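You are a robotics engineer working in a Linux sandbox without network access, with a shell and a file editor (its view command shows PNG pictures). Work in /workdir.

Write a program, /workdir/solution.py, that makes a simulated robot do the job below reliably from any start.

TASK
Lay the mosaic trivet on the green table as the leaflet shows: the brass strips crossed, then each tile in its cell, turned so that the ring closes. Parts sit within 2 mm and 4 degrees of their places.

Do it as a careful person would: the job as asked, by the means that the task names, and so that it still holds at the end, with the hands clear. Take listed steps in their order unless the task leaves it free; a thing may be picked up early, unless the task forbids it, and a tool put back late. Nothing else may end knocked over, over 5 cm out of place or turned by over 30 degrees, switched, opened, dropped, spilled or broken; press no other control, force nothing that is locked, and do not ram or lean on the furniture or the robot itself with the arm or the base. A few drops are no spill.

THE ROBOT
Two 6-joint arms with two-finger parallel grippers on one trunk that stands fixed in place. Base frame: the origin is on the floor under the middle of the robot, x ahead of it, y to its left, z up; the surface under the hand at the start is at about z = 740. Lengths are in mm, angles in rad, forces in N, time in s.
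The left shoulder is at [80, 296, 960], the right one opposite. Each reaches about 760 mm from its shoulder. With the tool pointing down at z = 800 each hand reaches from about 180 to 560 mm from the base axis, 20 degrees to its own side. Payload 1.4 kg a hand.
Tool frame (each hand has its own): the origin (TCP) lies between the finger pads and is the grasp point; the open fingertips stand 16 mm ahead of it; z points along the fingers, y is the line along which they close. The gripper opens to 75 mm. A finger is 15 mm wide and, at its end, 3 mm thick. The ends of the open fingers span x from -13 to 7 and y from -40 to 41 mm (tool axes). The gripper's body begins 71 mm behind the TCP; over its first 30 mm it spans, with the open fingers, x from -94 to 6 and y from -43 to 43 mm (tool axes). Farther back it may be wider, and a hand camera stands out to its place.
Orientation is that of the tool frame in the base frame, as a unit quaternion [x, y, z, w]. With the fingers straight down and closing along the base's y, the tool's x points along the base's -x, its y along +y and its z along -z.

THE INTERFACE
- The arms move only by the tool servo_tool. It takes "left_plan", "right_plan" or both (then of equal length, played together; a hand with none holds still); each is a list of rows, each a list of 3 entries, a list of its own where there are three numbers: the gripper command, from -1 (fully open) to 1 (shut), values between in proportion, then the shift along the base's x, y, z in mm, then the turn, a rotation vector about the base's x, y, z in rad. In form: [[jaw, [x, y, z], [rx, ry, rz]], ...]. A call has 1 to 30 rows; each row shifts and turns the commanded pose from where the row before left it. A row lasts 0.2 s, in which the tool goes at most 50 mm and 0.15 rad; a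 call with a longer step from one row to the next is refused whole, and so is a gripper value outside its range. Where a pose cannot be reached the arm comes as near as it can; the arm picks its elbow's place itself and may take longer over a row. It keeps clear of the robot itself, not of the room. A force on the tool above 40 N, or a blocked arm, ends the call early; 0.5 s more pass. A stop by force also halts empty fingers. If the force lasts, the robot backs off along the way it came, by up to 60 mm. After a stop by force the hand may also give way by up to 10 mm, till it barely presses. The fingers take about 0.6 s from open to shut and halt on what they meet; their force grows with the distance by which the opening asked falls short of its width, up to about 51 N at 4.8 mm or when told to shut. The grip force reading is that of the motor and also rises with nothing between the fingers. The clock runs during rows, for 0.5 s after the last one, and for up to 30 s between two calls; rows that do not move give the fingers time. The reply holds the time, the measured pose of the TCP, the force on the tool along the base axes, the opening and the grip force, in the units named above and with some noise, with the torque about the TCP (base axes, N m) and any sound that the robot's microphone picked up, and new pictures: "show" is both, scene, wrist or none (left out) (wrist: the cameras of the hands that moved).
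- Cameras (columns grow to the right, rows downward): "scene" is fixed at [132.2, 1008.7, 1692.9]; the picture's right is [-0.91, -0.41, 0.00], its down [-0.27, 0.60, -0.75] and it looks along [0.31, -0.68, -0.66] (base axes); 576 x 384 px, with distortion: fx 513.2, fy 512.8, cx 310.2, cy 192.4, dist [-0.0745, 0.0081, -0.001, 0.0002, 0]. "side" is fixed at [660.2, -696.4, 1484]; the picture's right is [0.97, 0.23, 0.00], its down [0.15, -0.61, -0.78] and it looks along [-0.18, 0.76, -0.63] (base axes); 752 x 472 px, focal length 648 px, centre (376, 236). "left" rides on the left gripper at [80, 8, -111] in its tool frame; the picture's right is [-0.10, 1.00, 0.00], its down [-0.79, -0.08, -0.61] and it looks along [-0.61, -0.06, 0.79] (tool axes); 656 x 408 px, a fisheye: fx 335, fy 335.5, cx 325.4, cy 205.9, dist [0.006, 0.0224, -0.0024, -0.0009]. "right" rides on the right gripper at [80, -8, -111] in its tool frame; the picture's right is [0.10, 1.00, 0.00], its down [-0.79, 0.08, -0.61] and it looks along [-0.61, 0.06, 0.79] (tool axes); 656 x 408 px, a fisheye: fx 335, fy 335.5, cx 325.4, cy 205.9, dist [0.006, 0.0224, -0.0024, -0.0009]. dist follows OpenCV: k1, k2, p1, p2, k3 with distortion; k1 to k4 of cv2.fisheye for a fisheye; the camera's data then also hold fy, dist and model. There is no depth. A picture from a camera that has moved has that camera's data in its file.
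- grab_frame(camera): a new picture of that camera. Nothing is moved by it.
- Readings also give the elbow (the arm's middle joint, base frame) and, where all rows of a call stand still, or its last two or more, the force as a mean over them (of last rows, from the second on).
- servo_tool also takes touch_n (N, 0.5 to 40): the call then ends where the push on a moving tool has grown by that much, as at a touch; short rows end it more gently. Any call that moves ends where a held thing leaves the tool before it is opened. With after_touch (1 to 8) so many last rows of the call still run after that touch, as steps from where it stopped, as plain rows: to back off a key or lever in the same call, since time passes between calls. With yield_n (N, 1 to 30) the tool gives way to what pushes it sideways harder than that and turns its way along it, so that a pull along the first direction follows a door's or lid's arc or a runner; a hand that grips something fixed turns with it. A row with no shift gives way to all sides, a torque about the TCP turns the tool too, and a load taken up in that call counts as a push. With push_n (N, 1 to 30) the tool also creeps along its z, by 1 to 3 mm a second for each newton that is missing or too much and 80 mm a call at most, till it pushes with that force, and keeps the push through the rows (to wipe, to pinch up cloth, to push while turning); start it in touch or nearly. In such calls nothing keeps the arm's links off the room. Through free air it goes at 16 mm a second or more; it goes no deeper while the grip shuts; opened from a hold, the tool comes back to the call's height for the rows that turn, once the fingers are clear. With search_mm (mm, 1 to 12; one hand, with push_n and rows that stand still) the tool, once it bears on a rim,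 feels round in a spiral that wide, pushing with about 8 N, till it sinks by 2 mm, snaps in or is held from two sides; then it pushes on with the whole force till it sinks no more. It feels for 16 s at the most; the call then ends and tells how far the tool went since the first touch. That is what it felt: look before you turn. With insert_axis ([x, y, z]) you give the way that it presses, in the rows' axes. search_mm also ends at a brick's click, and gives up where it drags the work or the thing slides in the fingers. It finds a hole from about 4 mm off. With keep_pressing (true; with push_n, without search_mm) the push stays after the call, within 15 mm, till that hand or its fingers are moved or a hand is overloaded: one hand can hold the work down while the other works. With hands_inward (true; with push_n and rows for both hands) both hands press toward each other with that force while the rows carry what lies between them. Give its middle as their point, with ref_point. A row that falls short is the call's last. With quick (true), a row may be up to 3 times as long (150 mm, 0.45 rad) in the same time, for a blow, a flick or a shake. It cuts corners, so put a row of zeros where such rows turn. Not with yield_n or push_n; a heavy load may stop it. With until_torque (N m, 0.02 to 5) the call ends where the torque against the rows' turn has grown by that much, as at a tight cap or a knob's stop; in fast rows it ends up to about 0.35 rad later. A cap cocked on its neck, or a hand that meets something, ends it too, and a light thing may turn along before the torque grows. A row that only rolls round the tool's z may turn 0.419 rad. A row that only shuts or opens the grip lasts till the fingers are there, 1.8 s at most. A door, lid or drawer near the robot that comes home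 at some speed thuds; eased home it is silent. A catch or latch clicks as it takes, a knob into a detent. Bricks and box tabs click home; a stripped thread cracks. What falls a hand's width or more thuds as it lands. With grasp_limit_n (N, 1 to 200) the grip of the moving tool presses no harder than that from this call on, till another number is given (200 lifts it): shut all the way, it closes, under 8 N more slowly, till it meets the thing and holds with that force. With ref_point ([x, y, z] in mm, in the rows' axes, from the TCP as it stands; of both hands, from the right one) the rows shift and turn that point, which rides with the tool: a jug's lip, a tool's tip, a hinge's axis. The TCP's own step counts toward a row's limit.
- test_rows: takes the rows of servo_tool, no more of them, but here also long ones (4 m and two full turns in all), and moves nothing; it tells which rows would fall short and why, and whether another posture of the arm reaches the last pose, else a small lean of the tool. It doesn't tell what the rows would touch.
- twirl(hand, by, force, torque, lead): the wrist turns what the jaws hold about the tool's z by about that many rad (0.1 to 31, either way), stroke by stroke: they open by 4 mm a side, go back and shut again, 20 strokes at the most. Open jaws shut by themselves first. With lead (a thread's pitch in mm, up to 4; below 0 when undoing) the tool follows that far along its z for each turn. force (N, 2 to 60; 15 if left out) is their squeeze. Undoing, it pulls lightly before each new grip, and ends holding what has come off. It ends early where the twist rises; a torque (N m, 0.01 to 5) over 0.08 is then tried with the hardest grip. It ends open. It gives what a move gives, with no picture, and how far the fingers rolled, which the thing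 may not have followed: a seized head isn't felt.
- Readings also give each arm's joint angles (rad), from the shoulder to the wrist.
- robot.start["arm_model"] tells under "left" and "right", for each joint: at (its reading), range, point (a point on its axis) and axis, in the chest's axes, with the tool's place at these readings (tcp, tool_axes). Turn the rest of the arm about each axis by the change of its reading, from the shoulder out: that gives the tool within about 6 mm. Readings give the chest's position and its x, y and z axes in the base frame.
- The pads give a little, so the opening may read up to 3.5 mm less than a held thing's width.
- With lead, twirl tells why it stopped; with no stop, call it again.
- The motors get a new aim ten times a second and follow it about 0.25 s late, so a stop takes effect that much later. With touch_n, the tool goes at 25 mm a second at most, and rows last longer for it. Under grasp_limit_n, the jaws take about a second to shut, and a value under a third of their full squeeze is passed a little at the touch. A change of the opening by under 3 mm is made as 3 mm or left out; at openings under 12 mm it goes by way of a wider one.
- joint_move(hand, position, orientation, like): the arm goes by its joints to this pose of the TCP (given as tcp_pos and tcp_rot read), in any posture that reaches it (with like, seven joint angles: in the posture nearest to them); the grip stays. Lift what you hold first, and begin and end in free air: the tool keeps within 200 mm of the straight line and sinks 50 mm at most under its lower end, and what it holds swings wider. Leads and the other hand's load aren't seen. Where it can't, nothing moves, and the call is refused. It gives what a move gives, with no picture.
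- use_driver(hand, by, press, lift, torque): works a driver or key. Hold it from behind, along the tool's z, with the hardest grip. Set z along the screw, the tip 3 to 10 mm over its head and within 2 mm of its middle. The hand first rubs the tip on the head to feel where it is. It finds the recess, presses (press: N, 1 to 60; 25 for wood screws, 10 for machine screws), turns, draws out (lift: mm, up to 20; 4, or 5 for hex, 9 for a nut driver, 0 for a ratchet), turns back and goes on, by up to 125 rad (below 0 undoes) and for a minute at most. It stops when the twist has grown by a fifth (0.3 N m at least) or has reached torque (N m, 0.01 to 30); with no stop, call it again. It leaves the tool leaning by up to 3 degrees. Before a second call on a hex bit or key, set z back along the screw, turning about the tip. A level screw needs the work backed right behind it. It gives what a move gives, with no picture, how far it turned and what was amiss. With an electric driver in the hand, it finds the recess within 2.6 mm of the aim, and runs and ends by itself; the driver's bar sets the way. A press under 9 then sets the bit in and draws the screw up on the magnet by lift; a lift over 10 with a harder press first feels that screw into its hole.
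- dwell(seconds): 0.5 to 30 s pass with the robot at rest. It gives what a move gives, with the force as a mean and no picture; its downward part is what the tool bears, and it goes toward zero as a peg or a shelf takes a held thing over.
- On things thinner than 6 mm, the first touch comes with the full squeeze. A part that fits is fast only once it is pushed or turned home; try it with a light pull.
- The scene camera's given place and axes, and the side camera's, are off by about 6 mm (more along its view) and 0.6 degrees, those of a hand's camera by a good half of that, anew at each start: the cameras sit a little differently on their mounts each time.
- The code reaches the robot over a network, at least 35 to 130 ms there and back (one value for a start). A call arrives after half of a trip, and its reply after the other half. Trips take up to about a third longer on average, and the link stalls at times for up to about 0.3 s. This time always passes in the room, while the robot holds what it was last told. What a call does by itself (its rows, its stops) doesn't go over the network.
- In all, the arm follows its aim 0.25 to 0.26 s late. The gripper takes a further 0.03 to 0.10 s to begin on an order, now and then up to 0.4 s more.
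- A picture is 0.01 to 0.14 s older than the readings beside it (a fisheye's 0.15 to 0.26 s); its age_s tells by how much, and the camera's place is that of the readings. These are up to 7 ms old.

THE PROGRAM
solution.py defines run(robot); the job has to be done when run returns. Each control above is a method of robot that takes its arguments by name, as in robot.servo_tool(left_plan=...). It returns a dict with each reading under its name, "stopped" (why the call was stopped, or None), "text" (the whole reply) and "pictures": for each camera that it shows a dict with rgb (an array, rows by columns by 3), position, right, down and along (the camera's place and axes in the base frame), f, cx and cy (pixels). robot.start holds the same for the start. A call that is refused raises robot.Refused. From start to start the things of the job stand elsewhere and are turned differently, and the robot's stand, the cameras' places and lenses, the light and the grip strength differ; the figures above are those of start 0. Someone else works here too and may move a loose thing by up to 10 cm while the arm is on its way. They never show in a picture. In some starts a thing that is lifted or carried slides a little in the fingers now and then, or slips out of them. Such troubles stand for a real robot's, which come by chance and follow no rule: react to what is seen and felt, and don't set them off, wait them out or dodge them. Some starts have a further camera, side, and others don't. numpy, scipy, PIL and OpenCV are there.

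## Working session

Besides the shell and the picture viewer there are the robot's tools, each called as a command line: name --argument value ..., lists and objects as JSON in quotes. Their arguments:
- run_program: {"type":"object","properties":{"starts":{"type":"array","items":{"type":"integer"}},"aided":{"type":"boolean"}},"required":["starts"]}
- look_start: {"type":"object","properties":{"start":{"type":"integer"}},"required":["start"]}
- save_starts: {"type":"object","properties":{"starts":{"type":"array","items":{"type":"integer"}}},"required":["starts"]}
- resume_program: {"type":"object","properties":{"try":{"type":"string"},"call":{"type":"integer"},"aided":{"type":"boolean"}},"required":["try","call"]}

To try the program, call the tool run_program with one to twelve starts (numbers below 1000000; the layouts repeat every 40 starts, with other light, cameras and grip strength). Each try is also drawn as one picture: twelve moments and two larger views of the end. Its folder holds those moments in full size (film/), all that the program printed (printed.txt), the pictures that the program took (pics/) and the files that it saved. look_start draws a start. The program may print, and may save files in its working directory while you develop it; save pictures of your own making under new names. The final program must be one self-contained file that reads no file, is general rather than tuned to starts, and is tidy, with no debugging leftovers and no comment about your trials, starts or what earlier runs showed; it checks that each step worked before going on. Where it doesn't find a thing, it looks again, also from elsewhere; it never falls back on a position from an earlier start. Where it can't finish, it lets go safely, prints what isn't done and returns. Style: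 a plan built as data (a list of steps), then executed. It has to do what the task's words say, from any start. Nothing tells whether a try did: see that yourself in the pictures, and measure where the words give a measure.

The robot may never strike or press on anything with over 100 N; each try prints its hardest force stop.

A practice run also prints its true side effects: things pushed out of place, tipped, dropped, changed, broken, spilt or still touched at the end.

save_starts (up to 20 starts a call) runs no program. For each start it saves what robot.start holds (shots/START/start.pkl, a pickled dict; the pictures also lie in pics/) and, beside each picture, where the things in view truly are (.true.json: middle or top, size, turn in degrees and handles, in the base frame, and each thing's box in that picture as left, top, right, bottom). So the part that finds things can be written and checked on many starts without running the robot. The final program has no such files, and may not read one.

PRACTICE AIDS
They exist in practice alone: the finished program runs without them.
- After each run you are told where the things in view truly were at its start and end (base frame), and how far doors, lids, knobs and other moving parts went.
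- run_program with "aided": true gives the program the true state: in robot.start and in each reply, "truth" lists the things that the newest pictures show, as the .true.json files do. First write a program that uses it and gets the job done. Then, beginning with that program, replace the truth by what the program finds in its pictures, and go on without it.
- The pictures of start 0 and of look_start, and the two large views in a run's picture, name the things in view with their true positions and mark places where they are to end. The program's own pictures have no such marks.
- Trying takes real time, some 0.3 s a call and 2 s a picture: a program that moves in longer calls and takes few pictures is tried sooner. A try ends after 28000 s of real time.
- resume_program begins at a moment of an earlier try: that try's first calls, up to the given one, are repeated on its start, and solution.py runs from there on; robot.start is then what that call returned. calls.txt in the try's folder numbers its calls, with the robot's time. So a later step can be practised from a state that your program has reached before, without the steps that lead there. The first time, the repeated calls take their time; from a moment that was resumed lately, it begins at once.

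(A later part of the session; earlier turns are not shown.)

```bash
cd /workdir && cat src/p3_arm.py src/p4_world.py
```

```text
# ---------------------------------------------------------------------------- arms

HANDS = ("left", "right")
TURNING_JOINTS = [0, 1, 3, 4, 5, 6]
DOWN = pose(axes=np.diag([-1.0, 1.0, -1.0]))
FINGERTIP = np.array([6.3, 0.0, 16.0])
OPEN = 75.0


def hand_pose(place, yaw, lean):
    """The tool at a place, heading along yaw with its fingers leaning forward (degrees)."""
    return pose(place) @ spin(np.radians(yaw)) @ spin(np.radians(lean), (0, -1, 0)) @ DOWN


class Arm:
    """An arm's geometry, its calibration and its last readings."""

    def __init__(self, start, hand):
        self.hand = hand
        self.side = 1 if hand == "left" else -1
        model = start["arm_model"][hand]
        chest = pose(start["chest position"], squared_up(np.transpose(start["chest axes"])))
        self.rest = np.array(model["at"])[TURNING_JOINTS]
        self.limits = np.array(model["range"])[TURNING_JOINTS].T
        self.pivots = apply(chest, np.array(model["point"])[TURNING_JOINTS])
        self.axes = unit(np.array(model["axis"])[TURNING_JOINTS] @ chest[:3, :3].T)
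        self.rest_tool = chest @ pose(model["tcp"], squared_up(np.transpose(model["tool_axes"])))
        self.errors = np.zeros(9)
        self.correction = np.eye(4)
        self.read(start)
        self.aim = self.joints
        self.sag = np.zeros(6)
        self.jaw = -1.0
        picture = start["pictures"][hand]
        axes = squared_up(np.transpose([picture["right"], picture["down"], picture["along"]]))
        self.mount = inverse(self.reading) @ pose(picture["position"], axes)
        self.held = None
        self.grip = None

    def read(self, reply):
        self.joints = np.array(reply[f"{self.hand}_joint angles"])[TURNING_JOINTS]
        self.reading = pose(reply[f"{self.hand}_tcp_pos"],
                            Rotation.from_quat(reply[f"{self.hand}_tcp_rot"]).as_matrix())
        self.width = reply[f"{self.hand}_width"]

    def forward(self, joints):
        """The tool's pose at these joint angles, and how each joint shifts and turns it."""
        link = np.eye(4)
        pivots, axes = np.empty((2, 6, 3))
        for index, angle in enumerate(joints - self.rest):
            pivots[index], axes[index] = apply(link, self.pivots[index]), link[:3, :3] @ self.axes[index]
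            swing = turn(self.axes[index] * angle)
            link = link @ pose(self.pivots[index] - swing @ self.pivots[index], swing)
        tool = link @ self.rest_tool
        return tool, np.vstack([np.cross(axes, tool[:3, 3] - pivots).T, axes.T])

    def calibrated(self, joints):
        """The same for joints that read so, given the errors of their zeros and of the arm's foot."""
        tool, jacobian = self.forward(joints + self.errors[:6])
        return pose(self.errors[6:]) @ tool, jacobian

    def tool_at(self, joints):
        return self.calibrated(joints)[0]

    @property
    def tool(self):
        return self.correction @ self.tool_at(self.joints)

    def solve(self, target, seed=None):
        """Joint readings that put the tool at the target, and by how much they miss it."""
        if seed is None:
            offset = target[:3, 3] - 167 * target[:3, 2] - self.pivots[0]
            seed = np.array([self.axes[0, 2] * np.arctan2(offset[1], offset[0]), 0.7, 1.5, 0.7, 1.57, 0.0])
        joints, scale = seed.copy(), np.array([1, 1, 1, 200, 200, 200.0])
        for _ in range(30):
            tool, jacobian = self.calibrated(joints)
            error, jacobian = world_step(tool, target) * scale, jacobian * scale[:, None]
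            step = np.linalg.solve(jacobian.T @ jacobian + 30 * np.eye(6), jacobian.T @ error)
            moved = np.clip(joints + step * min(1, 0.5 / (np.abs(step).max() + 1e-9)), *self.limits)
            moved[2] = max(moved[2], 0.35)
            joints, change = moved, np.abs(moved - joints).max()
            if change < 1e-4:
                break
        return joints, np.linalg.norm(error)


    def joints_for(self, target):
        return self.solve(inverse(self.correction) @ target, self.joints)[0]

    def rows_through(self, aims, stride):
        """Rows that take the command through these joint angles, at most stride mm at a time."""
        rows = []
        for aim in aims:
            step = world_step(self.forward(self.aim)[0], self.forward(aim)[0])
            count = int(max(np.linalg.norm(step[:3]) / stride, np.linalg.norm(step[3:]) / 0.14)) + 1
            rows += [[self.jaw, (step[:3] / count).tolist(), (step[3:] / count).tolist()]] * count
            self.aim = aim
        return rows

    def view(self, picture, joints):
        view = View(picture, self.tool_at(joints) @ self.mount)
        view.mask_hand(self.mount, self.width)
        return view

    def find_mount(self, pictures):
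        """Correct the camera's place on the hand by where the fingers show in its pictures."""
        fits = [fit(View(picture, self.mount), Fingers(self.width), np.eye(4), spread(3.5, 0.3, 0.3))
                for picture in pictures]
        step = np.median([step_between(np.eye(4), seen.pose) for seen in fits], 0)
        self.mount = inverse(stepped(np.eye(4), step)) @ self.mount

# ---------------------------------------------------------------------------- finding things

ZERO_SPREAD = np.array([0.015, 0.03, 0.04, 0.06, 0.025, 0.045])
PLAY_SPREAD = np.array([0.005, 0.003, 0.004, 0.004, 0.005, 0.007])


class Grid:
    """A lattice over the table, for pictures redrawn as if seen from straight above."""

    def __init__(self, step, low=(130, -620), high=(880, 560)):
        self.step, self.low = step, np.array(low, float)
        self.places = np.stack(np.meshgrid(*(np.arange(a, b, step) for a, b in zip(low, high)),
                                           indexing="ij"), 2)

    def points(self, height):
        return np.dstack([self.places, np.full(self.places.shape[:2], height)])

    def index(self, points):
        cells = np.round((points[..., :2] - self.low) / self.step).astype(int)
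        return tuple(np.clip(cells[..., axis], 0, self.places.shape[axis] - 1) for axis in range(2))

    def stencil(self, radius, angle):
        """Coordinates, in axes turned by the angle, of the lattice points round a centre."""
        span = np.arange(-round(radius / self.step), round(radius / self.step) + 1) * self.step
        x, y = np.meshgrid(span, span, indexing="ij")
        return x * np.cos(angle) + y * np.sin(angle), y * np.cos(angle) - x * np.sin(angle)

    def peaks(self, scores, angles, least, apart):
        """Local maxima over place and angle as (score, x, y, angle), best first."""
        best = np.max(scores, 0)
        tops = (best > least) & (best == ndimage.maximum_filter(best, round(2 * apart / self.step) + 1))
        return sorted(((best[i, j], *self.places[i, j], angles[np.argmax([s[i, j] for s in scores])])
                       for i, j in np.argwhere(tops)), reverse=True)


def correlate(image, kernel):
    return cv2.filter2D(image, -1, kernel.astype(np.float32), borderType=cv2.BORDER_CONSTANT)


def frame_candidates(view, table):
    """Places where the picture shows a dark square ring of the frame's size."""
    grid, angles = Grid(4), np.radians(np.arange(-45, 45, 5))
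    pixels = view.project(grid.points(table + CORK_HEIGHT + WALL_HEIGHT - 2))
    clear = sample(view.clear, pixels)
    dark = sample((view.rgb.max(2) < 0.55 * TABLE_COLOUR[1]).astype(np.float32), pixels) * clear
    dark = cv2.GaussianBlur(dark, (0, 0), 0.8)
    scores = []
    for angle in angles:
        radius = np.max(np.abs(grid.stencil(148, angle)), 0)
        ring, beside = np.abs(radius - 84) < 5, np.abs(np.abs(radius - 84) - 17) < 4
        scores.append(correlate(dark, ring / ring.sum() - beside / beside.sum()))
    return grid.peaks(scores, angles, 0.25, 40)[:2]


def handle_evidence(view, frame):
    """How much each of the frame's four sides seems to carry the ring handle."""
    around = np.linspace(-2, 2, 16)
    circle = np.c_[np.cos(around), np.sin(around), np.zeros(16)]
    evidence = []
    for quarter in range(4):
        middle = frame @ spin(quarter * np.pi / 2) @ pose((HANDLE_MIDDLE, 0, WALL_HEIGHT - 2))
        pixels = view.project(apply(middle, [circle * (HANDLE_RADIUS + more) for more in (-4, 12)]))
        ring, outside = sample(view.look("dark"), pixels)
        clear = sample(view.clear, pixels).min(0) > 0.99
        evidence.append((np.tanh(ring - outside) * clear).sum())
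    return np.array(evidence)


def tile_candidates(view, table, grid, patterns=PATTERNS):
    """Places where a tile's pattern shows, as (score, pattern, pose)."""
    pixels = view.project(grid.points(table + 2 * TILE_HALF[2]))
    clear = sample(view.clear, pixels)
    light = np.minimum(sample(cv2.GaussianBlur(view.rgb.min(2), (0, 0), 0.8), pixels), 220) * clear
    scores, angles = {pattern: [] for pattern in patterns}, {pattern: [] for pattern in patterns}
    for angle in np.radians(np.arange(0, 90, 15)):
        x, y = grid.stencil(35, angle)
        inside = np.maximum(np.abs(x), np.abs(y)) < 24
        mean, square, seen = (correlate(image, inside / inside.sum()) for image in (light, light ** 2, clear))
        scale = (seen > 0.9) / np.sqrt((np.maximum(square - mean ** 2, 0) + 150) * inside.sum())
        for pattern in patterns:
            white = cv2.GaussianBlur(np.kron(stones(pattern), np.ones((4, 4))), (0, 0), 1.5)
            kernel = ndimage.map_coordinates(white, 25.5 - 4 * np.array([x, y]) / STONE, order=1, mode="nearest")
            kernel = (kernel - kernel[inside].mean()) * inside
            for quarter in range(1 if pattern == "centre" else 4):
                scores[pattern].append(correlate(light, np.rot90(kernel, quarter) / np.linalg.norm(kernel)) * scale)
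                angles[pattern].append(angle + quarter * np.pi / 2)
    found = [(score, pattern, pose((x, y, table + TILE_HALF[2])) @ spin(angle)) for pattern in patterns
             for score, x, y, angle in grid.peaks(scores[pattern], angles[pattern], 0.66, 14)]
    return sorted(found, key=lambda candidate: -candidate[0])


def tile_colour(view, pattern, where):
    """The tile with this pattern whose colour is nearest to what shows there, and how far off that is."""
    plain = ndimage.binary_erosion(~stones(pattern), border_value=pattern == "centre")
    points = np.array([((6 - row) * STONE, (6 - column) * STONE, TILE_HALF[2])
                       for row, column in np.argwhere(plain)])
    seen = np.median(sample(view.rgb, view.project(apply(where, points))[None])[0], 0)
    distances = {}
    for name, (its_pattern, _, colour) in TILES.items():
        if its_pattern == pattern:
            # Light scales a colour, and sheen adds white to it.
            mix = np.c_[colour, np.full(3, 100.0)]
            amounts = np.linalg.solve(mix.T @ mix + np.diag([600, 400]), mix.T @ seen + (600, 0))
            distances[name] = np.sqrt(np.sum((mix @ amounts - seen) ** 2) + 600 * (amounts[0] - 1) ** 2
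                                      + 400 * min(amounts[1], 0) ** 2 * 9)
    name = min(distances, key=distances.get)
    return name, distances[name]


def strip_candidates(views, table, grid):
    """Places where the pictures show a brass line of a strip's length, as (score, pose)."""
    points = grid.points(table + 9)
    total, weight = np.zeros((2, *points.shape[:2]), np.float32)
    for view in views:
        pixels, way = view.project(points), view.eye[:3, 3] - points
        share = sample(view.clear, pixels) * (200 * way[..., 2] / (way ** 2).sum(2)) ** 4
        total += share * np.clip(sample(view.look("brass"), pixels) - 0.6, 0, 1.5)
        weight += share
    brass = total / (weight + 1e-4)
    angles = np.radians(np.arange(-90, 90, 3))
    scores = []
    for angle in angles:
        x, y = grid.stencil(96, angle)
        line = np.clip(4 - np.abs(y), 0, 2) * (np.abs(x) < 82)
        ends = (np.abs(y) < 4) * (np.abs(np.abs(x) - 90) < 4)
        flanks = [(np.abs(side * y - 13) < 3) * (np.abs(x) < 82) for side in (-1, 1)]
        middle = correlate(brass, line / line.sum() - 0.1 * ends / ends.sum())
        scores.append(middle - np.maximum(*(correlate(brass, flank / flank.sum()) for flank in flanks)))
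    found = []
    for score, x, y, angle in grid.peaks(scores, angles, 0.2, 10):
        where = pose((x, y, table + 9)) @ spin(angle)
        line = apply(where, np.outer(np.linspace(-80, 80, 17), (1, 0, 0)))
        shared = [(np.abs(apply(inverse(other), line)[:, :2]) < (88, 9)).all(1).sum() for _, other in found]
        if max(shared, default=0) < 6:
            found.append((score, where))
    return found


def strip_fit(view, seed, table, boxes):
    """The best fit of a strip near the seed: on edge on the table or in the holder, or lying flat."""
    way = seed[:3, 3] - view.eye[:3, 3]
    doubt = np.diag(np.r_[12, 4, 2.5, np.radians([2, 2, 2.5])] ** 2)
    fits = []
    for height, roll in ((5, 0), (13, 0), (1.5, np.pi / 2)):
        where = (pose(seed[:3, 3] + way / way[2] * (table + height - seed[2, 3]))
                 @ spin(heading(seed)) @ spin(roll, AHEAD))
        fits.append(fit(view, Strip(where), where, in_axes(doubt, turn(roll * AHEAD)), boxes))
    return max(fits, key=lambda seen: seen.support)


def notch_evidence(view, where):
    """Above zero if the strip's notches show toward its z, below zero if they show opposite."""
    face = np.sign(apply(inverse(where), view.eye[:3, 3])[1]) * STRIP_HALF[1]
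    along = np.arange(-54, 54, 0.5)
    strengths = []
    for side in (1, -1):
        points = np.stack(np.broadcast_arrays(along, face, side * np.array([[2.0], [3.0], [4.0]])), 2)
        colours = sample(view.rgb, view.project(apply(where, points))).mean(0)
        odd = np.linalg.norm(colours - ndimage.median_filter(colours, (41, 1), mode="nearest"), axis=1)
        both = np.sqrt(np.prod(ndimage.uniform_filter1d(odd, 6).reshape(2, -1), 0))
        strengths.append(both[np.abs(along[:len(both)] + PITCH / 2) < 3].max() + 4)
    return np.log(strengths[0] / strengths[1])


class Clutter:
    """Whatever else is on the table. Dark patches count as flat, all others as tall."""
    flat, tall = 12.0, 100.0

    def __init__(self):
        self.grid = Grid(6)
        self.bare = np.zeros(self.grid.places.shape[:2], bool)
        self.darkness = np.zeros(self.bare.shape)
        self.to_covered = self.to_tall = self.to_edge = np.full(self.bare.shape, np.inf)

    def note(self, view, table):
        soft = cv2.GaussianBlur(view.rgb, (0, 0), 1.2)
        red, green, blue = np.moveaxis(soft, 2, 0)
        rough = np.linalg.norm(cv2.morphologyEx(np.log(soft + 30), cv2.MORPH_GRADIENT, np.ones((3, 3))), axis=2)
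        bare = ((green > red) & (green < 1.4 * red) & (green > blue) & (green < 1.5 * blue)
                & (green > 50) & (rough < 0.075) & (view.clear > 0))
        labels, _ = ndimage.label(ndimage.binary_opening(bare, iterations=3))
        bare = (labels > 0) & (np.bincount(labels.ravel()) > 1500)[labels]
        dark = (soft.max(2) < 115) & (np.ptp(soft, axis=2) < 0.4 * soft.max(2)) & (red < 1.2 * blue)
        layers = np.dstack([bare, view.clear * (dark - 0.4)]).astype(np.float32)
        bare, darkness = np.moveaxis(sample(layers, view.project(self.grid.points(table))), 2, 0)
        self.bare |= bare > 0.99
        self.darkness += darkness

    def redraw(self, known):
        """Leave out the known things (pose, half size) and work out the distances to the rest."""
        for where, half in known:
            local = apply(inverse(where), self.grid.points(where[2, 3]))
            self.bare |= (np.abs(local) < half + 7).all(2)
        labels, _ = ndimage.label(self.bare)
        top = np.argwhere(labels == np.argmax(np.bincount(labels[self.bare])))
        beyond = cv2.fillConvexPoly(np.ones(labels.shape, np.uint8), cv2.convexHull(top[:, ::-1].astype(np.int32)), 0)
        covered = ndimage.binary_opening(~self.bare, iterations=2)
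        tall = ndimage.binary_opening(covered & (self.darkness <= 0), iterations=2)
        tall &= self.grid.places[..., 0] > 210
        self.to_covered, self.to_tall, self.to_edge = (
            self.grid.step * (ndimage.distance_transform_edt(~area) - ndimage.distance_transform_edt(area))
            for area in (covered, tall, beyond > 0))

    def gaps(self, points, table):
        """How far each point is from the flat things and from the tall ones."""
        cells, heights = self.grid.index(points), points[..., 2] - table
        return (np.maximum(self.to_covered[cells], heights - self.flat),
                np.maximum(self.to_tall[cells] - 10, heights - self.tall))


class World:
    """What is known of the table, the frame and the parts, and the arms' calibration."""

    def __init__(self, start):
        self.arms = {hand: Arm(start, hand) for hand in HANDS}
        self.table = 740.0
        self.frame = Frame()
        self.tiles = {colour: Tile(colour) for colour in TILES}
        self.strips = []
        self.clutter = Clutter()
        self.covariance = self.first_covariance()

    def first_covariance(self):
        """Doubt about each arm's errors and the frame's pose. Mid-table, a tool's place reads nearly true."""
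        blocks = []
        for arm in self.arms.values():
            jacobian = arm.calibrated(arm.solve(hand_pose((450, 260 * arm.side, 860), 0, 0))[0])[1]
            causes = np.diag(np.r_[ZERO_SPREAD, 5, 5, 5])
            causes[6:, :6] = -jacobian[:3] * ZERO_SPREAD
            blocks.append(causes @ causes.T)
        return block_diag(*blocks, spread(40, 0.1, 10, height=2))

    def loose_parts(self):
        held = [arm.held for arm in self.arms.values()]
        return [part for part in [*self.tiles.values(), *self.strips]
                if part.pose is not None and part not in self.frame.parts and part not in held]

    def boxes(self, without=None):
        """Everything known that can hide something else or be in its way."""
        return ([(self.frame.pose @ where, half) for where, half in self.frame.boxes()]
                + [(part.pose, part.half) for part in self.loose_parts() if part is not without])

    def redraw_clutter(self):
        handle = self.frame.pose @ pose((HANDLE_MIDDLE - 10, 0, 0))
        self.clutter.redraw([(self.frame.pose, np.full(3, WALL_OUTER)), (handle, np.array([30, 20, 20]))]
                            + self.boxes())

    def frame_sensitivity(self, arm, joints):
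        """How the frame's apparent pose depends on the filter's state, and its scatter from joint play."""
        tool, jacobian = arm.calibrated(joints)
        lever, axes = self.frame.pose[:3, 3] - tool[:3, 3], self.frame.pose[:3, :3]
        by_joints = -np.vstack([axes.T @ (jacobian[:3] + np.cross(jacobian[3:].T, lever).T),
                                axes.T @ jacobian[3:]])
        by_arm = np.c_[by_joints, np.vstack([-axes.T, np.zeros((3, 3))])]
        sensitivity = np.hstack([by_arm * (hand == arm.hand) for hand in HANDS] + [np.eye(6)])
        return sensitivity, by_joints * PLAY_SPREAD ** 2 @ by_joints.T + spread(0.5, 0.1, 0.1)

    def calibrate(self, arm, joints, view, seen):
        """Take in a fit of the frame: refine the joint offsets and the frame's pose, and place the camera."""
        sensitivity, scatter = self.frame_sensitivity(arm, joints)
        expected = sensitivity @ self.covariance @ sensitivity.T + scatter
        weight = seen.information @ np.linalg.inv(expected @ seen.information + np.eye(6))
        gain = self.covariance @ sensitivity.T @ weight
        surprise = step_between(self.frame.pose, seen.pose)
        change = gain @ surprise
        self.covariance = self.covariance - gain @ sensitivity @ self.covariance
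        self.covariance = (self.covariance + self.covariance.T) / 2
        for index, hand in enumerate(HANDS):
            self.arms[hand].errors = self.arms[hand].errors + change[9 * index:9 * index + 9]
        apparent = stepped(self.frame.pose, expected @ weight @ surprise)
        self.frame.pose = stepped(self.frame.pose, change[18:])
        self.table = self.frame.pose[2, 3] - CORK_HEIGHT
        view.eye = self.frame.pose @ inverse(apparent) @ view.eye
        return surprise @ weight @ surprise


    def sight_frame(self, arm, joints, view, boxes=(), doubt=0.0):
        """Fit the frame where it is expected and calibrate on it. Tells whether it was there."""
        sensitivity, scatter = self.frame_sensitivity(arm, joints)
        expected = sensitivity @ self.covariance @ sensitivity.T + 2 * scatter + doubt
        seen = fit(view, self.frame, self.frame.pose, expected, boxes)
        show(view, self.frame, seen, boxes, "frame")  #D
        if seen.support < 0.65 or seen.visible < 0.12:
            return False
        self.covariance[18:, 18:] += doubt
        surprise = self.calibrate(arm, joints, view, seen)
        dbg("    frame sup %.2f vis %.2f chi %.1f" % (seen.support, seen.visible, surprise))  #D
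        return True

    def find_frame(self, shots):
        """Find the frame in pictures (arm, joints, view) and calibrate the arms on it."""
        found = sorted(((candidates[0], shot) for shot in shots
                        if (candidates := frame_candidates(shot[2], self.table))), key=lambda pair: -pair[0][0])
        seeds = [(inverse(shot[2].eye) @ pose((x, y, self.table + CORK_HEIGHT)) @ spin(angle), shot)
                 for (_, x, y, angle), shot in found]
        fits = [(inverse(view.eye) @ seen.pose, seen, (arm, joints, view)) for seed, (arm, joints, view) in seeds
                if (seen := fit(view, self.frame, view.eye @ seed, spread(6, 3, 3, 12))).support > 0.7
                and seen.visible > 0.25]
        if not fits:
            return False
        middle = np.median([seen.pose[:3, 3] for _, seen, _ in fits[:3]], 0)
        fits = [entry for entry in fits if np.linalg.norm(entry[1].pose[:3, 3] - middle) < 60] or fits[:1]
        first = fits[0][1].pose
        self.frame.pose = pose((*first[:2, 3], self.table + CORK_HEIGHT)) @ spin(heading(first))
        for _ in range(2):
            self.covariance, relative = self.first_covariance(), []
            for local, seen, (arm, joints, view) in fits:
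                view.eye = arm.tool_at(joints) @ arm.mount
                self.calibrate(arm, joints, view, seen._replace(pose=view.eye @ local))
                relative.append(inverse(self.frame.pose) @ view.eye)
        for arm, joints, view in shots:
            view.eye = arm.tool_at(joints) @ arm.mount
        for (_, _, (_, _, view)), eye in zip(fits, relative):
            view.eye = self.frame.pose @ eye
        evidence = sum(handle_evidence(view, self.frame.pose) for _, _, (_, _, view) in fits)
        quarter = spin(np.argmax(evidence) * np.pi / 2)
        self.frame.pose = self.frame.pose @ quarter
        axes = block_diag(np.eye(18), quarter[:3, :3], quarter[:3, :3])
        self.covariance = axes.T @ self.covariance @ axes
        dbg("frame", len(fits), self.frame.pose[:3, 3], np.degrees(heading(self.frame.pose)), evidence)  #D
        return True

    def find_tiles(self, views, tiles):
        """Look for these tiles all over the pictures. Gives those that were found."""
        wanted, best = {tile.colour: tile for tile in tiles}, {}
        for view in views:
            eye, taken = view.eye[:3, 3], []
            grid = Grid(2.5, eye[:2] - 260, eye[:2] + 340)
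            for _, pattern, where in tile_candidates(view, self.table, grid, {tile.pattern for tile in tiles})[:14]:
                colour, mismatch = tile_colour(view, pattern, where)
                if colour not in wanted or mismatch > 35 or any(
                        np.linalg.norm(other - where[:3, 3]) < 40 for other in taken):
                    continue
                seen = fit(view, wanted[colour], where, spread(2.5, 1, 5, 3), self.boxes(wanted[colour]))
                merit = seen.support * seen.visible / np.sqrt(np.linalg.norm(seen.pose[:3, 3] - eye))
                if seen.support > 0.6:
                    taken.append(seen.pose[:3, 3])
                    best[colour] = max(best.get(colour, (0, None)), (merit, seen.pose), key=lambda pair: pair[0])
        for colour, (_, where) in best.items():
            wanted[colour].pose = where
        return [wanted[colour] for colour in best]

    def find_strips(self, views):
        """Look for the strips that aren't seated yet."""
        self.strips, found = [], []
        for score, seed in strip_candidates(views, self.table, Grid(2, (150, -600), (820, 500)))[:14]:
            line = apply(seed, np.outer(np.linspace(-85, 85, 18), AHEAD))
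            cells = self.clutter.grid.index(line)
            seated = any(np.abs(apply(inverse(self.frame.pose @ part.seat), line)[:, 1]).max() < 14
                         for part in self.frame.parts if isinstance(part, Strip))
            if seated or np.median(self.clutter.to_edge[cells]) < 20:
                continue
            nearest = sorted(views, key=lambda view: -sample(view.clear, view.project(line)[None]).mean() ** 2
                             / np.linalg.norm(view.eye[:3, 3] - seed[:3, 3]))
            seen = max((strip_fit(view, seed, self.table, self.boxes()) for view in nearest[:2]),
                       key=lambda seen: seen.support * seen.visible ** 0.3)
            merit = score * seen.support ** 3 * (0.3 + np.mean(self.clutter.to_tall[cells] > 6))
            dbg("  strip?", "%.2f %.2f %.2f" % (merit, score, seen.support), seen.pose[:3, 3])  #D
            if seen.support > 0.7 and merit > 0.15:
                found.append((merit, seen.pose))
        missing = 4 - sum(isinstance(part, Strip) for part in self.frame.parts)
        self.strips = [Strip(where) for _, where in sorted(found, key=lambda pair: -pair[0])[:missing]]
```

```bash
cd /workdir && cat src/p5_planner.py src/p6_motion.py src/p7_job.py
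```

```text
# ---------------------------------------------------------------------------- choosing grasps

LEANS = (-15, 0, 10, 20, 28, 35, 42, 49)
TILE_GRIP_DEPTH, STRIP_GRIP_DEPTH = 6.0, 6.0
HOVER = 40.0

# One way to move a part: the arm, the tool's pose in the part's axes, and where the part goes.
Move = namedtuple("Move", "cost arm hold goal")


def hand_points(width):
    """Points on the outside of the fingers, the gripper's body, the camera and the wrist."""
    finger = np.array([(6.3, 2.6, 16), (-5.3, 2.6, 16), (6.3, 5, 2), (-18, 2, 2), (6.3, 7.5, -11),
                       (-30, 2, -11), (6.4, 16, -31), (6.4, 24, -51), (-55, 2, -40)]) + (0, width / 2, 0)
    body = [(6, 43, -71), (-45, 43, -71), (-94, 43, -71), (-94, 14, -71), (45, 25, -100), (92, 22, -104),
            (35, 40, -167)]
    one = np.vstack([finger, body])
    return np.vstack([one, one * (1, -1, 1)])


def part_points(part):
    return np.array(list(product(np.linspace(-1, 1, 5), (-1, 1), (-1, 1)))) * part.half


def opening(part):
    return 64.0 if isinstance(part, Tile) else 26.0


def grasp_pose(top, back, lean):
    """The tool over a thing whose top is at this height, reaching down beside it."""
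    middle = top + 5.8 * abs(np.sin(np.radians(lean)))
    return hand_pose((-back, 0, middle), 0, lean) @ pose((-0.5, 0, -FINGERTIP[2]))


def holds(part):
    """The tool's possible poses in the part's axes, each with a cost."""
    if isinstance(part, Tile):
        sides = [spin(quarter * np.pi / 2) for quarter in range(4)]
        top, backs = TILE_HALF[2] - TILE_GRIP_DEPTH, {0: 0.0, 12: 2.0}
    else:
        upright = spin(0 if part.pose[2, 2] > 0 else np.pi, AHEAD)
        sides = [upright, upright @ spin(np.pi)]
        top, backs = STRIP_HALF[2] - STRIP_GRIP_DEPTH, {14: 0.0, 50: 1.5}
    return [(extra + ((lean - 18) / 25) ** 2, side @ grasp_pose(top, back, lean))
            for side, (back, extra), lean in product(sides, backs.items(), LEANS)]


class Planner:
    """Chooses arms, grasps and paths by what the arms can reach and what is in the way."""

    def __init__(self, world):
        self.world = world

    @staticmethod
    def strain(arm, tool):
        """A cost that rises near the ends of the joints' ranges and is endless out of reach."""
        joints, miss = arm.solve(tool)
        if miss > 1:
            return np.inf
        room = np.minimum(joints - arm.limits[0], arm.limits[1] - joints)
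        return (np.sum((np.maximum(0.2 - room, 0) / 0.08) ** 2) + (max(0.9 - joints[2], 0) / 0.25) ** 2
                + 0.6 * (joints[4] - np.pi / 2) ** 2 + 0.05 * joints[5] ** 2)

    def crowding(self, tool, width, boxes):
        """A cost that rises as the hand comes near anything."""
        local = hand_points(width)
        points = apply(tool, local)
        flat, tall = self.world.clutter.gaps(points, self.world.table)
        for where, half in boxes:
            flat = np.minimum(flat, (np.abs(apply(inverse(where), points)) - half).max(1))
        margins = 3 + 0.14 * (FINGERTIP[2] - local[:, 2])
        flat[2:16] = np.minimum(flat, points[:, 2] - self.world.table)[2:16]
        return (2 * np.clip(1 - flat / margins, 0, 3).max() ** 2
                + 4 * np.clip(1 - tall / (margins + 12), 0, 3).max() ** 2)

    def cost(self, arm, tool, width, boxes):
        """What it costs to bring the hand down to this pose."""
        strain = self.strain(arm, tool)
        if strain < np.inf:
            strain = max(strain, self.strain(arm, pose(UP * HOVER) @ tool))
        return strain + self.crowding(tool, width, boxes) if strain < np.inf else strain

    def moves(self, part, options, goals, width):
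        """The options (cost, arm, hold) that can be had with the part at one of the goals, cheapest first."""
        boxes = self.world.boxes(part)
        moves = [Move(cost + self.cost(arm, goal @ hold, width, boxes), arm, hold, goal)
                 for (cost, arm, hold), goal in product(options, goals)]
        return sorted((move for move in moves if move.cost < np.inf), key=lambda move: move.cost)

    def route(self, part, seats):
        """The next move toward a seat: straight there, or to a free spot for a better grasp."""
        options = [(cost, arm, hold) for arm in self.world.arms.values() for cost, hold in holds(part)]
        picks = self.moves(part, options, [part.pose], opening(part))
        narrow = 2 * part.half[1]
        direct = self.moves(part, [pick[:3] for pick in picks], seats, narrow)
        if direct and direct[0].cost < 5:
            return direct[0], True
        places = self.moves(part, options, seats, narrow)
        best = Move(direct[0].cost - 3 if direct else np.inf, None, None, None)
        for first, second in product(self.shortlist(picks), self.shortlist(places)):
            if first.cost + second.cost < best.cost:
                for stop in self.moves(part, [first[:3]], self.free_spots(part), opening(part))[:12]:
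                    total = stop.cost + second.cost + self.cost(
                        second.arm, stop.goal @ second.hold, opening(part), self.world.boxes(part))
                    best = min(best, stop._replace(cost=total), key=lambda move: move.cost)
        if best.arm is not None:
            return best, False
        return (direct[0], True) if direct else (None, False)

    @staticmethod
    def shortlist(moves):
        return [move for hand in HANDS for move in [move for move in moves if move.arm.hand == hand][:1]]

    def free_spots(self, part):
        """Poses for the part on bare table within easy reach."""
        world, spots = self.world, []
        boxes = world.boxes(part)
        upright = spin(0 if part.pose[2, 2] > 0 else np.pi, AHEAD)
        for x, y, yaw in product(range(270, 420, 35), range(-240, 241, 60), range(0, 360, 30)):
            where = pose((x, y, world.table + part.half[2])) @ spin(np.radians(yaw)) @ upright
            points = apply(where, part_points(part))
            room = min([world.clutter.to_covered[world.clutter.grid.index(points)].min()]
                       + [(np.abs(apply(inverse(other), points)) - half)[:, :2].max(1).min() for other, half in boxes])
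            spots.append((min(room, 45) - 0.03 * np.hypot(x - 330, y - np.clip(part.pose[1, 3], -120, 120)), where))
        return [where for _, where in sorted(spots, key=lambda spot: -spot[0])[:72]]

    def side_look(self, strip):
        """An arm and a pose from which a strip is seen from its side."""
        middle = strip.pose[:3, 3]
        boxes, looks = self.world.boxes(), []
        for arm, across, lean, distance in product(self.world.arms.values(), (90, 65, 115, 45, 135, -90, -65, -115, -45, -135),
                                                   (0, 15, 30, 42), (185, 240)):
            sight = apply(arm.mount, distance * np.array([0, -np.sin(0.3), np.cos(0.3)]))
            tool = hand_pose(middle, np.degrees(heading(strip.pose)) + across, lean) @ pose(-sight)
            looks.append((self.strain(arm, tool) + self.crowding(tool, opening(strip), boxes)
                          + ((abs(across) - 90) / 30) ** 2 + ((lean - 25) / 25) ** 2 + (distance - 185) / 40, arm, tool))
        return sorted((look for look in looks if look[0] < np.inf), key=lambda look: look[0])

    def path(self, arm, goal):
        """Joint angles along a way to the goal that stays low, but clear of everything."""
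        world, start = self.world, arm.tool_at(arm.joints)
        end = arm.solve(goal)[0]
        count = int(max(np.linalg.norm(goal[:3, 3] - start[:3, 3]) / 45, np.abs(end - arm.joints).max() / 0.25)) + 1
        if count == 1:
            return [end]
        local = hand_points(arm.width)
        if arm.held:
            local = np.vstack([local, apply(arm.grip, part_points(arm.held))])
        stations = []
        for share in np.linspace(0, 1, count + 1):
            seed = arm.joints + share * (end - arm.joints)
            tool = pose(start[:3, 3] + share * (goal - start)[:3, 3], arm.tool_at(seed)[:3, :3])
            points = apply(tool, local)
            near_tall = world.clutter.to_tall[world.clutter.grid.index(points)] < 25
            floor = world.table + np.where(near_tall, Clutter.tall + 20, 42)
            stations.append((seed, tool, max((floor - points[:, 2]).max(), 0)))
        lifts = ndimage.maximum_filter1d([lift for _, _, lift in stations], 3)
        return [arm.solve(pose(UP * lift) @ tool, seed)[0] for (seed, tool, _), lift in zip(stations, lifts)] + [end]


# ---------------------------------------------------------------------------- moving

# A swing of each joint's command that just overcomes its friction.
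TREMOR = np.array([0.011, 0.027, -0.020, 0.013, 0.014, 0.015])


class Trouble(Exception):
    """A step didn't go as meant."""


class Motion:
    """Moves the arms, allowing for their soft and sticky joints, and takes their pictures."""

    def __init__(self, robot, world, planner):
        self.robot, self.world, self.planner = robot, world, planner

    def play(self, paths, stride=40.0, rest=0, show="none"):
        """Send each arm's command through its joint angles, then rest for some rows."""
        plans = {arm: arm.rows_through(aims, stride) for arm, aims in paths.items()}
        length = max(map(len, plans.values())) + rest
        for arm, rows in plans.items():
            rows += [[arm.jaw, [0, 0, 0], [0, 0, 0]]] * (length - len(rows))
        for first in range(0, length, 30):
            reply = self.robot.servo_tool(show=show if first + 30 >= length else "none", **{
                f"{arm.hand}_plan": rows[first:first + 30] for arm, rows in plans.items()})
            for arm in self.world.arms.values():
                arm.read(reply)
            if reply["stopped"]:
                for arm in paths:
                    arm.aim = arm.joints
                raise Trouble(reply["stopped"])
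        return reply

    def pictures(self, arms):
        return self.play({arm: [] for arm in arms}, rest=1, show="wrist")["pictures"]

    def look(self, arm):
        arm.correction = np.eye(4)
        return arm.view(self.pictures([arm])[arm.hand], arm.joints)

    def set_jaws(self, arm, width):
        jaw = 1 - 2 * width / OPEN
        if jaw != arm.jaw:
            arm.jaw = jaw
            self.play({arm: []}, rest=1)

    def park(self, arm):
        goal = hand_pose((270, 380 * arm.side, self.world.table + 200), 10 * arm.side, 0)
        if np.linalg.norm(arm.tool[:3, 3] - goal[:3, 3]) > 40:
            self.play({arm: self.planner.path(arm, goal)})

    def travel(self, arm, goal, alone=True):
        """A long move, with the other arm out of the way."""
        for other in self.world.arms.values():
            if alone and other is not arm:
                self.park(other)
        arm.correction = np.eye(4)
        self.play({arm: [joints + arm.sag for joints in self.planner.path(arm, goal)]}, 30.0 if arm.held else 48.0)

    def glide(self, arm, targets, stride=3.0):
        """Go through nearby poses with a tremor, dying away at the end, that keeps the joints from sticking."""
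        aims, last = [], arm.aim
        for goal in (arm.joints_for(target) + arm.sag for target in targets):
            step = world_step(arm.forward(last)[0], arm.forward(goal)[0])
            count = int(np.linalg.norm(step * (1, 1, 1, 100, 100, 100)) / stride) + 1
            aims += [last + (goal - last) * (row + 1) / count for row in range(count)]
            last = goal
        sizes = np.r_[np.ones(len(aims)), np.linspace(1, 0, 13)]
        aims += [last] * 13
        self.play({arm: [aim + TREMOR * size * (-1) ** row for row, (aim, size) in enumerate(zip(aims, sizes))]})
        dbg("      glide", (1000 * (arm.joints + arm.sag - last)).round(), world_step(targets[-1], arm.tool)[:3].round(1), (1000 * arm.sag).round(), level=2)  #D

    def settle(self, arm, target, within=1.0, stride=5.0):
        """Come to rest at a pose in free air, learning how far the joints hang behind their command."""
        for _ in range(4):
            self.glide(arm, [target], stride)
            arm.sag = np.clip(arm.sag + 0.6 * (arm.joints_for(target) - arm.joints), -0.06, 0.06)
            left = world_step(arm.tool, target)
            if np.linalg.norm(left * (1, 1, 0.7, 60, 60, 60)) < within:
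                break

    def relax(self, arm):
        """Stop pushing."""
        self.play({arm: [arm.joints + arm.sag]}, 10.0)

    def rise(self, arm, height):
        """Go straight up."""
        goal = arm.joints_for(pose(UP * height) @ arm.tool)
        friction = np.sign(goal - arm.joints) * np.minimum(np.abs(goal - arm.joints), 0.45 * np.abs(TREMOR))
        self.play({arm: [arm.joints + arm.sag + friction, goal + arm.sag + friction]}, 8.0)


# ---------------------------------------------------------------------------- doing the job

# Where the left hand looks from: x, y, height over the table, yaw and lean. The right mirrors it.
SURVEY = ((280, 340, 180, 0, -17), (440, 350, 180, 0, 0), (560, 300, 160, -10, 20),
          (540, 90, 160, -20, 22), (420, 70, 170, -10, 2), (270, 90, 170, -20, -12))
TILE_TILT, STRIP_TILT = np.radians(4.5), np.radians(3.5)


def strip_doubt(along, across, height, pitch, yaw):
    return np.diag(np.r_[along, across, height, np.radians([0.1, pitch, yaw])] ** 2)


class Job:
    def __init__(self, robot):
        self.world = World(robot.start)
        self.planner = Planner(self.world)
        self.motion = Motion(robot, self.world, self.planner)
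        self.arms = list(self.world.arms.values())

    # ---- looking

    def survey(self):
        """Look over the whole table and find the frame and every part that isn't seated."""
        world, taken = self.world, []
        for arm in self.arms:
            self.motion.set_jaws(arm, OPEN)
        for stations in zip(SURVEY, SURVEY[::-1]):
            self.motion.play({arm: self.planner.path(arm, hand_pose((x, y * arm.side, world.table + height),
                                                                    yaw * arm.side, lean))
                              for arm, (x, y, height, yaw, lean) in zip(self.arms, stations)})
            pictures = self.motion.pictures(self.arms)
            taken += [(arm, arm.joints, pictures[arm.hand]) for arm in self.arms]
        if world.frame.pose is None:
            for arm in self.arms:
                arm.find_mount([picture for owner, _, picture in taken if owner is arm])
        shots = [(arm, joints, arm.view(picture, joints)) for arm, joints, picture in taken]
        if not world.find_frame(shots):
            raise Trouble("the frame wasn't found")
        views = [view for _, _, view in shots]
        loose = [tile for tile in world.tiles.values() if tile not in world.frame.parts]
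        for tile in loose:
            tile.pose = None
        world.find_tiles(views, loose)
        for view in views:
            world.clutter.note(view, world.table)
        world.redraw_clutter()
        world.find_strips(views)
        dbg_world(world)  #D

    def sight_frame(self, arm, view):
        """Find the frame in a close picture, which tells where the hand truly is."""
        boxes = [(part.pose, part.half) for part in self.world.loose_parts()]
        if arm.held:
            boxes.append((arm.tool @ arm.grip, arm.held.half))
        if not any(self.world.sight_frame(arm, arm.joints, view, boxes, doubt)
                   for doubt in (spread(0.3, 0.01, 0.1, 0.01), spread(8, 0.01, 4, 0.01))):
            raise Trouble("the frame isn't where it was")
        arm.correction = view.eye @ inverse(arm.tool_at(arm.joints) @ arm.mount)

    def sight_part(self, view, part, doubt):
        boxes = self.world.boxes(part)
        seen = fit(view, part, part.pose, doubt, boxes)
        show(view, part, seen, boxes, part.name)  #D
        dbg("    part sup %.2f vis %.2f" % (seen.support, seen.visible), dbg_step(part.pose, seen.pose))  #D
        if seen.support < 0.6 or seen.visible < 0.3:
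            raise Trouble(f"the {part.name} isn't where it was")
        part.pose = seen.pose

    def sight_held(self, arm):
        """See how the part sits in the fingers and where they are over the frame."""
        view, part = self.motion.look(arm), arm.held
        doubt = spread(2, 2, 1) if isinstance(part, Tile) else strip_doubt(3, 0.7, 0.5, 0.3, 0.7)
        seen = fit(view, part, arm.tool @ arm.grip, doubt)
        show(view, part, seen, (), "held")  #D
        dbg("    held sup %.2f vis %.2f" % (seen.support, seen.visible), dbg_step(arm.tool @ arm.grip, seen.pose))  #D
        if seen.support > 0.5:
            arm.grip = inverse(arm.tool) @ seen.pose
        self.sight_frame(arm, view)

    def inspect(self, strip):
        """Look at a strip from its side, to see how it lies and where its notches are."""
        for _, arm, tool in self.planner.side_look(strip)[:1]:
            self.motion.set_jaws(arm, opening(strip))
            self.motion.travel(arm, tool)
            view = self.motion.look(arm)
            boxes = self.world.boxes(strip)
            seen = strip_fit(view, strip.pose, self.world.table, boxes)
            show(view, strip, seen, boxes, "side")  #D
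            evidence = notch_evidence(view, seen.pose)
            dbg("    side sup %.2f vis %.2f notch %.2f" % (seen.support, seen.visible, evidence), seen.pose[:3, 3], np.degrees(seen.pose[2, :2]))  #D
            if seen.support < 0.7:
                raise Trouble("the strip isn't where it was")
            strip.pose = seen.pose
            if abs(strip.pose[2, 0]) < 0.03 and abs(strip.pose[2, 2]) > 0.9:
                strip.pose = pose(seen.pose[:3, 3]) @ spin(heading(seen.pose))
            strip.pose = strip.pose @ spin(0 if evidence > 0 else np.pi, AHEAD)
            strip.notch_evidence = abs(evidence)

    def align(self, arm, target, sense, within):
        """Settle at a target that each look places anew."""
        for _ in range(4):
            self.motion.settle(arm, target(), within)
            sense()
            left = world_step(arm.tool, target())
            dbg("    align", left[:3].round(1), np.degrees(left[3:]).round(1))  #D
            if np.linalg.norm(left * (1, 1, 0.7, 60, 60, 60)) < within + 0.5:
                return

    # ---- picking up

    def pick(self, arm, part, hold):
        motion, tile = self.motion, isinstance(part, Tile)
        motion.set_jaws(arm, opening(part))
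        grasp = part.pose @ hold
        motion.travel(arm, pose(UP * HOVER + unit(grasp[:3, 0] * (1, 1, 0)) * (0 if tile else 35)) @ grasp)
        self.sight_part(motion.look(arm), part, spread(8, 2, 6, 4) if tile else strip_doubt(6, 5, 3, 0.1, 3))
        near = spread(2, 1, 2) if tile else strip_doubt(2, 2, 0.5, 0.1, 1)
        motion.settle(arm, pose(UP * 14) @ part.pose @ hold, 4.0, 10.0)
        self.align(arm, lambda: part.pose @ hold, lambda: self.sight_part(motion.look(arm), part, near), 1.2)
        motion.set_jaws(arm, 0)
        dbg("    width", arm.width)  #D
        if not -3.6 < arm.width - 2 * part.half[1] < 1:
            raise Trouble(f"the {part.name} isn't between the fingers")
        slip = step_between(inverse(hold), inverse(arm.tool) @ part.pose)
        closing = np.tile(np.abs(hold[:3, 1]) > 0.5, 2)
        arm.held, arm.grip = part, stepped(inverse(hold), slip * (closing ^ [True, True, True, False, False, False]))
        motion.rise(arm, 30)

    # ---- setting down

    def let_go(self, arm, width):
        part = arm.held
        part.pose = arm.tool @ arm.grip
        self.motion.relax(arm)
        arm.held = None
        self.motion.set_jaws(arm, width)
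        self.motion.rise(arm, 30)

    def set_down(self, arm, part, goal):
        self.motion.travel(arm, pose(UP * 15) @ goal @ inverse(arm.grip))
        self.motion.settle(arm, pose(UP * 9) @ goal @ inverse(arm.grip), 3.0)
        self.motion.glide(arm, [pose(UP * -5) @ goal @ inverse(arm.grip)])
        self.let_go(arm, opening(part))
        part.pose = goal

    def insert(self, arm, part, seat):
        """Lower the part's leading corner into its seat, push it against the sides there, and then down."""
        frame, motion = self.world.frame, self.motion
        toward_wrist = (seat @ inverse(arm.grip))[:3, 0] * (1, 1, 0)
        lead = np.round(unit(toward_wrist))
        if isinstance(part, Tile):
            sideways = np.cross(UP, lead)
            taken = [np.linalg.norm(other.seat[:3, 3] - seat[:3, 3] - PITCH * sideways) < 9 for other in frame.parts]
            lead, tilt = lead + sideways * (-1 if any(taken) else 1), TILE_TILT
            reach = 2 * TILE_HALF[0]
        else:
            tilt, reach = STRIP_TILT, STRIP_HALF[0]

        def tool(back, depth, share=1.0, aside=0.0, swing=0.0):
            tilted = pose(seat[:3, 3], turn(np.cross(UP, lead) * tilt * share) @ seat[:3, :3])
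            corner = pose(seat[:3, 3] + lead * part.half[0])
            shift = -lead * back + np.cross(UP, lead) * aside + UP * (WALL_HEIGHT - depth + reach * np.sin(tilt * share))
            return (frame.pose @ pose(shift) @ corner @ spin(np.radians(swing)) @ inverse(corner) @ tilted
                    @ inverse(arm.grip))

        back = 2.5 if isinstance(part, Tile) else 2.0
        motion.travel(arm, tool(back, -20))
        self.sight_held(arm)
        self.align(arm, lambda: tool(back, -6), lambda: self.sight_held(arm), 1.2)
        report = lambda name: (self.sight_held(arm), dbg("   ", name, dbg_step(frame.pose @ seat, arm.tool @ arm.grip, frame.pose), lead))  #D
        if isinstance(part, Tile):
            motion.glide(arm, [tool(back, 4.5)])
            report("caught")  #D
            motion.glide(arm, [tool(-4, 5.5)])
            report("pushed")  #D
            motion.glide(arm, [tool(-3, 15)])
        else:
            motion.glide(arm, [tool(back, 5), tool(back, 5, aside=2), tool(back, 5, aside=-2), tool(back, 5)], 2.0)
            report("caught")  #D
            motion.glide(arm, [tool(-4, 5)])
            report("pushed")  #D
            motion.glide(arm, [tool(-3, 5, 0), tool(-3, 5, 0, swing=0.9), tool(-3, 5, 0, swing=-0.9), tool(-3, 5, 0)], 2.0)
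            report("level")  #D
            motion.glide(arm, [tool(-1, 16, 0)])
        report("down")  #D
        self.let_go(arm, 54.5 if isinstance(part, Tile) else 14)
        motion.set_jaws(arm, opening(part))
        view = motion.look(arm)
        self.sight_frame(arm, view)
        part.pose = frame.pose @ seat
        self.sight_part(view, part, spread(2, 4, 2, 3) if isinstance(part, Tile) else strip_doubt(2, 1, 3, 2, 1))
        dbg("    RESULT", dbg_step(frame.pose @ seat, part.pose, frame.pose))  #D
        part.seat = seat
        frame.parts.append(part)
        if part in self.world.strips:
            self.world.strips.remove(part)

    def lay(self, part, seats):
        for _ in range(4):
            frame = self.world.frame.pose
            move, final = self.planner.route(part, [frame @ seat for seat in seats])
            if move is None:
                raise Trouble(f"the {part.name} is out of reach")
            dbg("  move", part.name, move.arm.hand, "cost %.1f" % move.cost, final, "lean %.0f" % np.degrees(np.arcsin(-(part.pose @ move.hold)[2, 0])), "from", part.pose[:2, 3].round(), "to", move.goal[:2, 3].round())  #D
            self.pick(move.arm, part, move.hold)
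            if final:
                return self.insert(move.arm, part, inverse(frame) @ move.goal)
            self.set_down(move.arm, part, move.goal)

    def lay_strip(self, seat):
        for strip in sorted(self.world.strips, key=lambda strip: -strip.pose[1, 3]):
            if not strip.notch_evidence:
                self.inspect(strip)
            if strip.pose[2, 2] * seat[2, 2] > 0.9:
                return self.lay(strip, [seat, seat @ spin(np.pi)])
        raise Trouble("no strip stands the right way up")

    def lay_tile(self, colour):
        tile = self.world.tiles[colour]
        self.lay(tile, [tile.home @ spin(quarter * np.pi / 2) for quarter in range(4 if tile.pattern == "centre" else 1)])


def run(robot):
    job = Job(robot)
    job.survey()
    seats = [pose((x, 0, 5)) @ spin(np.pi / 2) for x in (27, -27)] + [pose((0, y, 5)) @ spin(np.pi, AHEAD) for y in (27, -27)]
    plan = [(job.lay_strip, seat) for seat in seats] + [(job.lay_tile, colour) for colour in (
        "black", "purple", "teal", "red", "orange", "brown", "yellow", "green", "blue")]
    for step, what in plan:
        dbg("STEP", what if isinstance(what, str) else what[:2, 3])  #D
        step(what)
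    for arm in job.arms:
        job.motion.park(arm)
```

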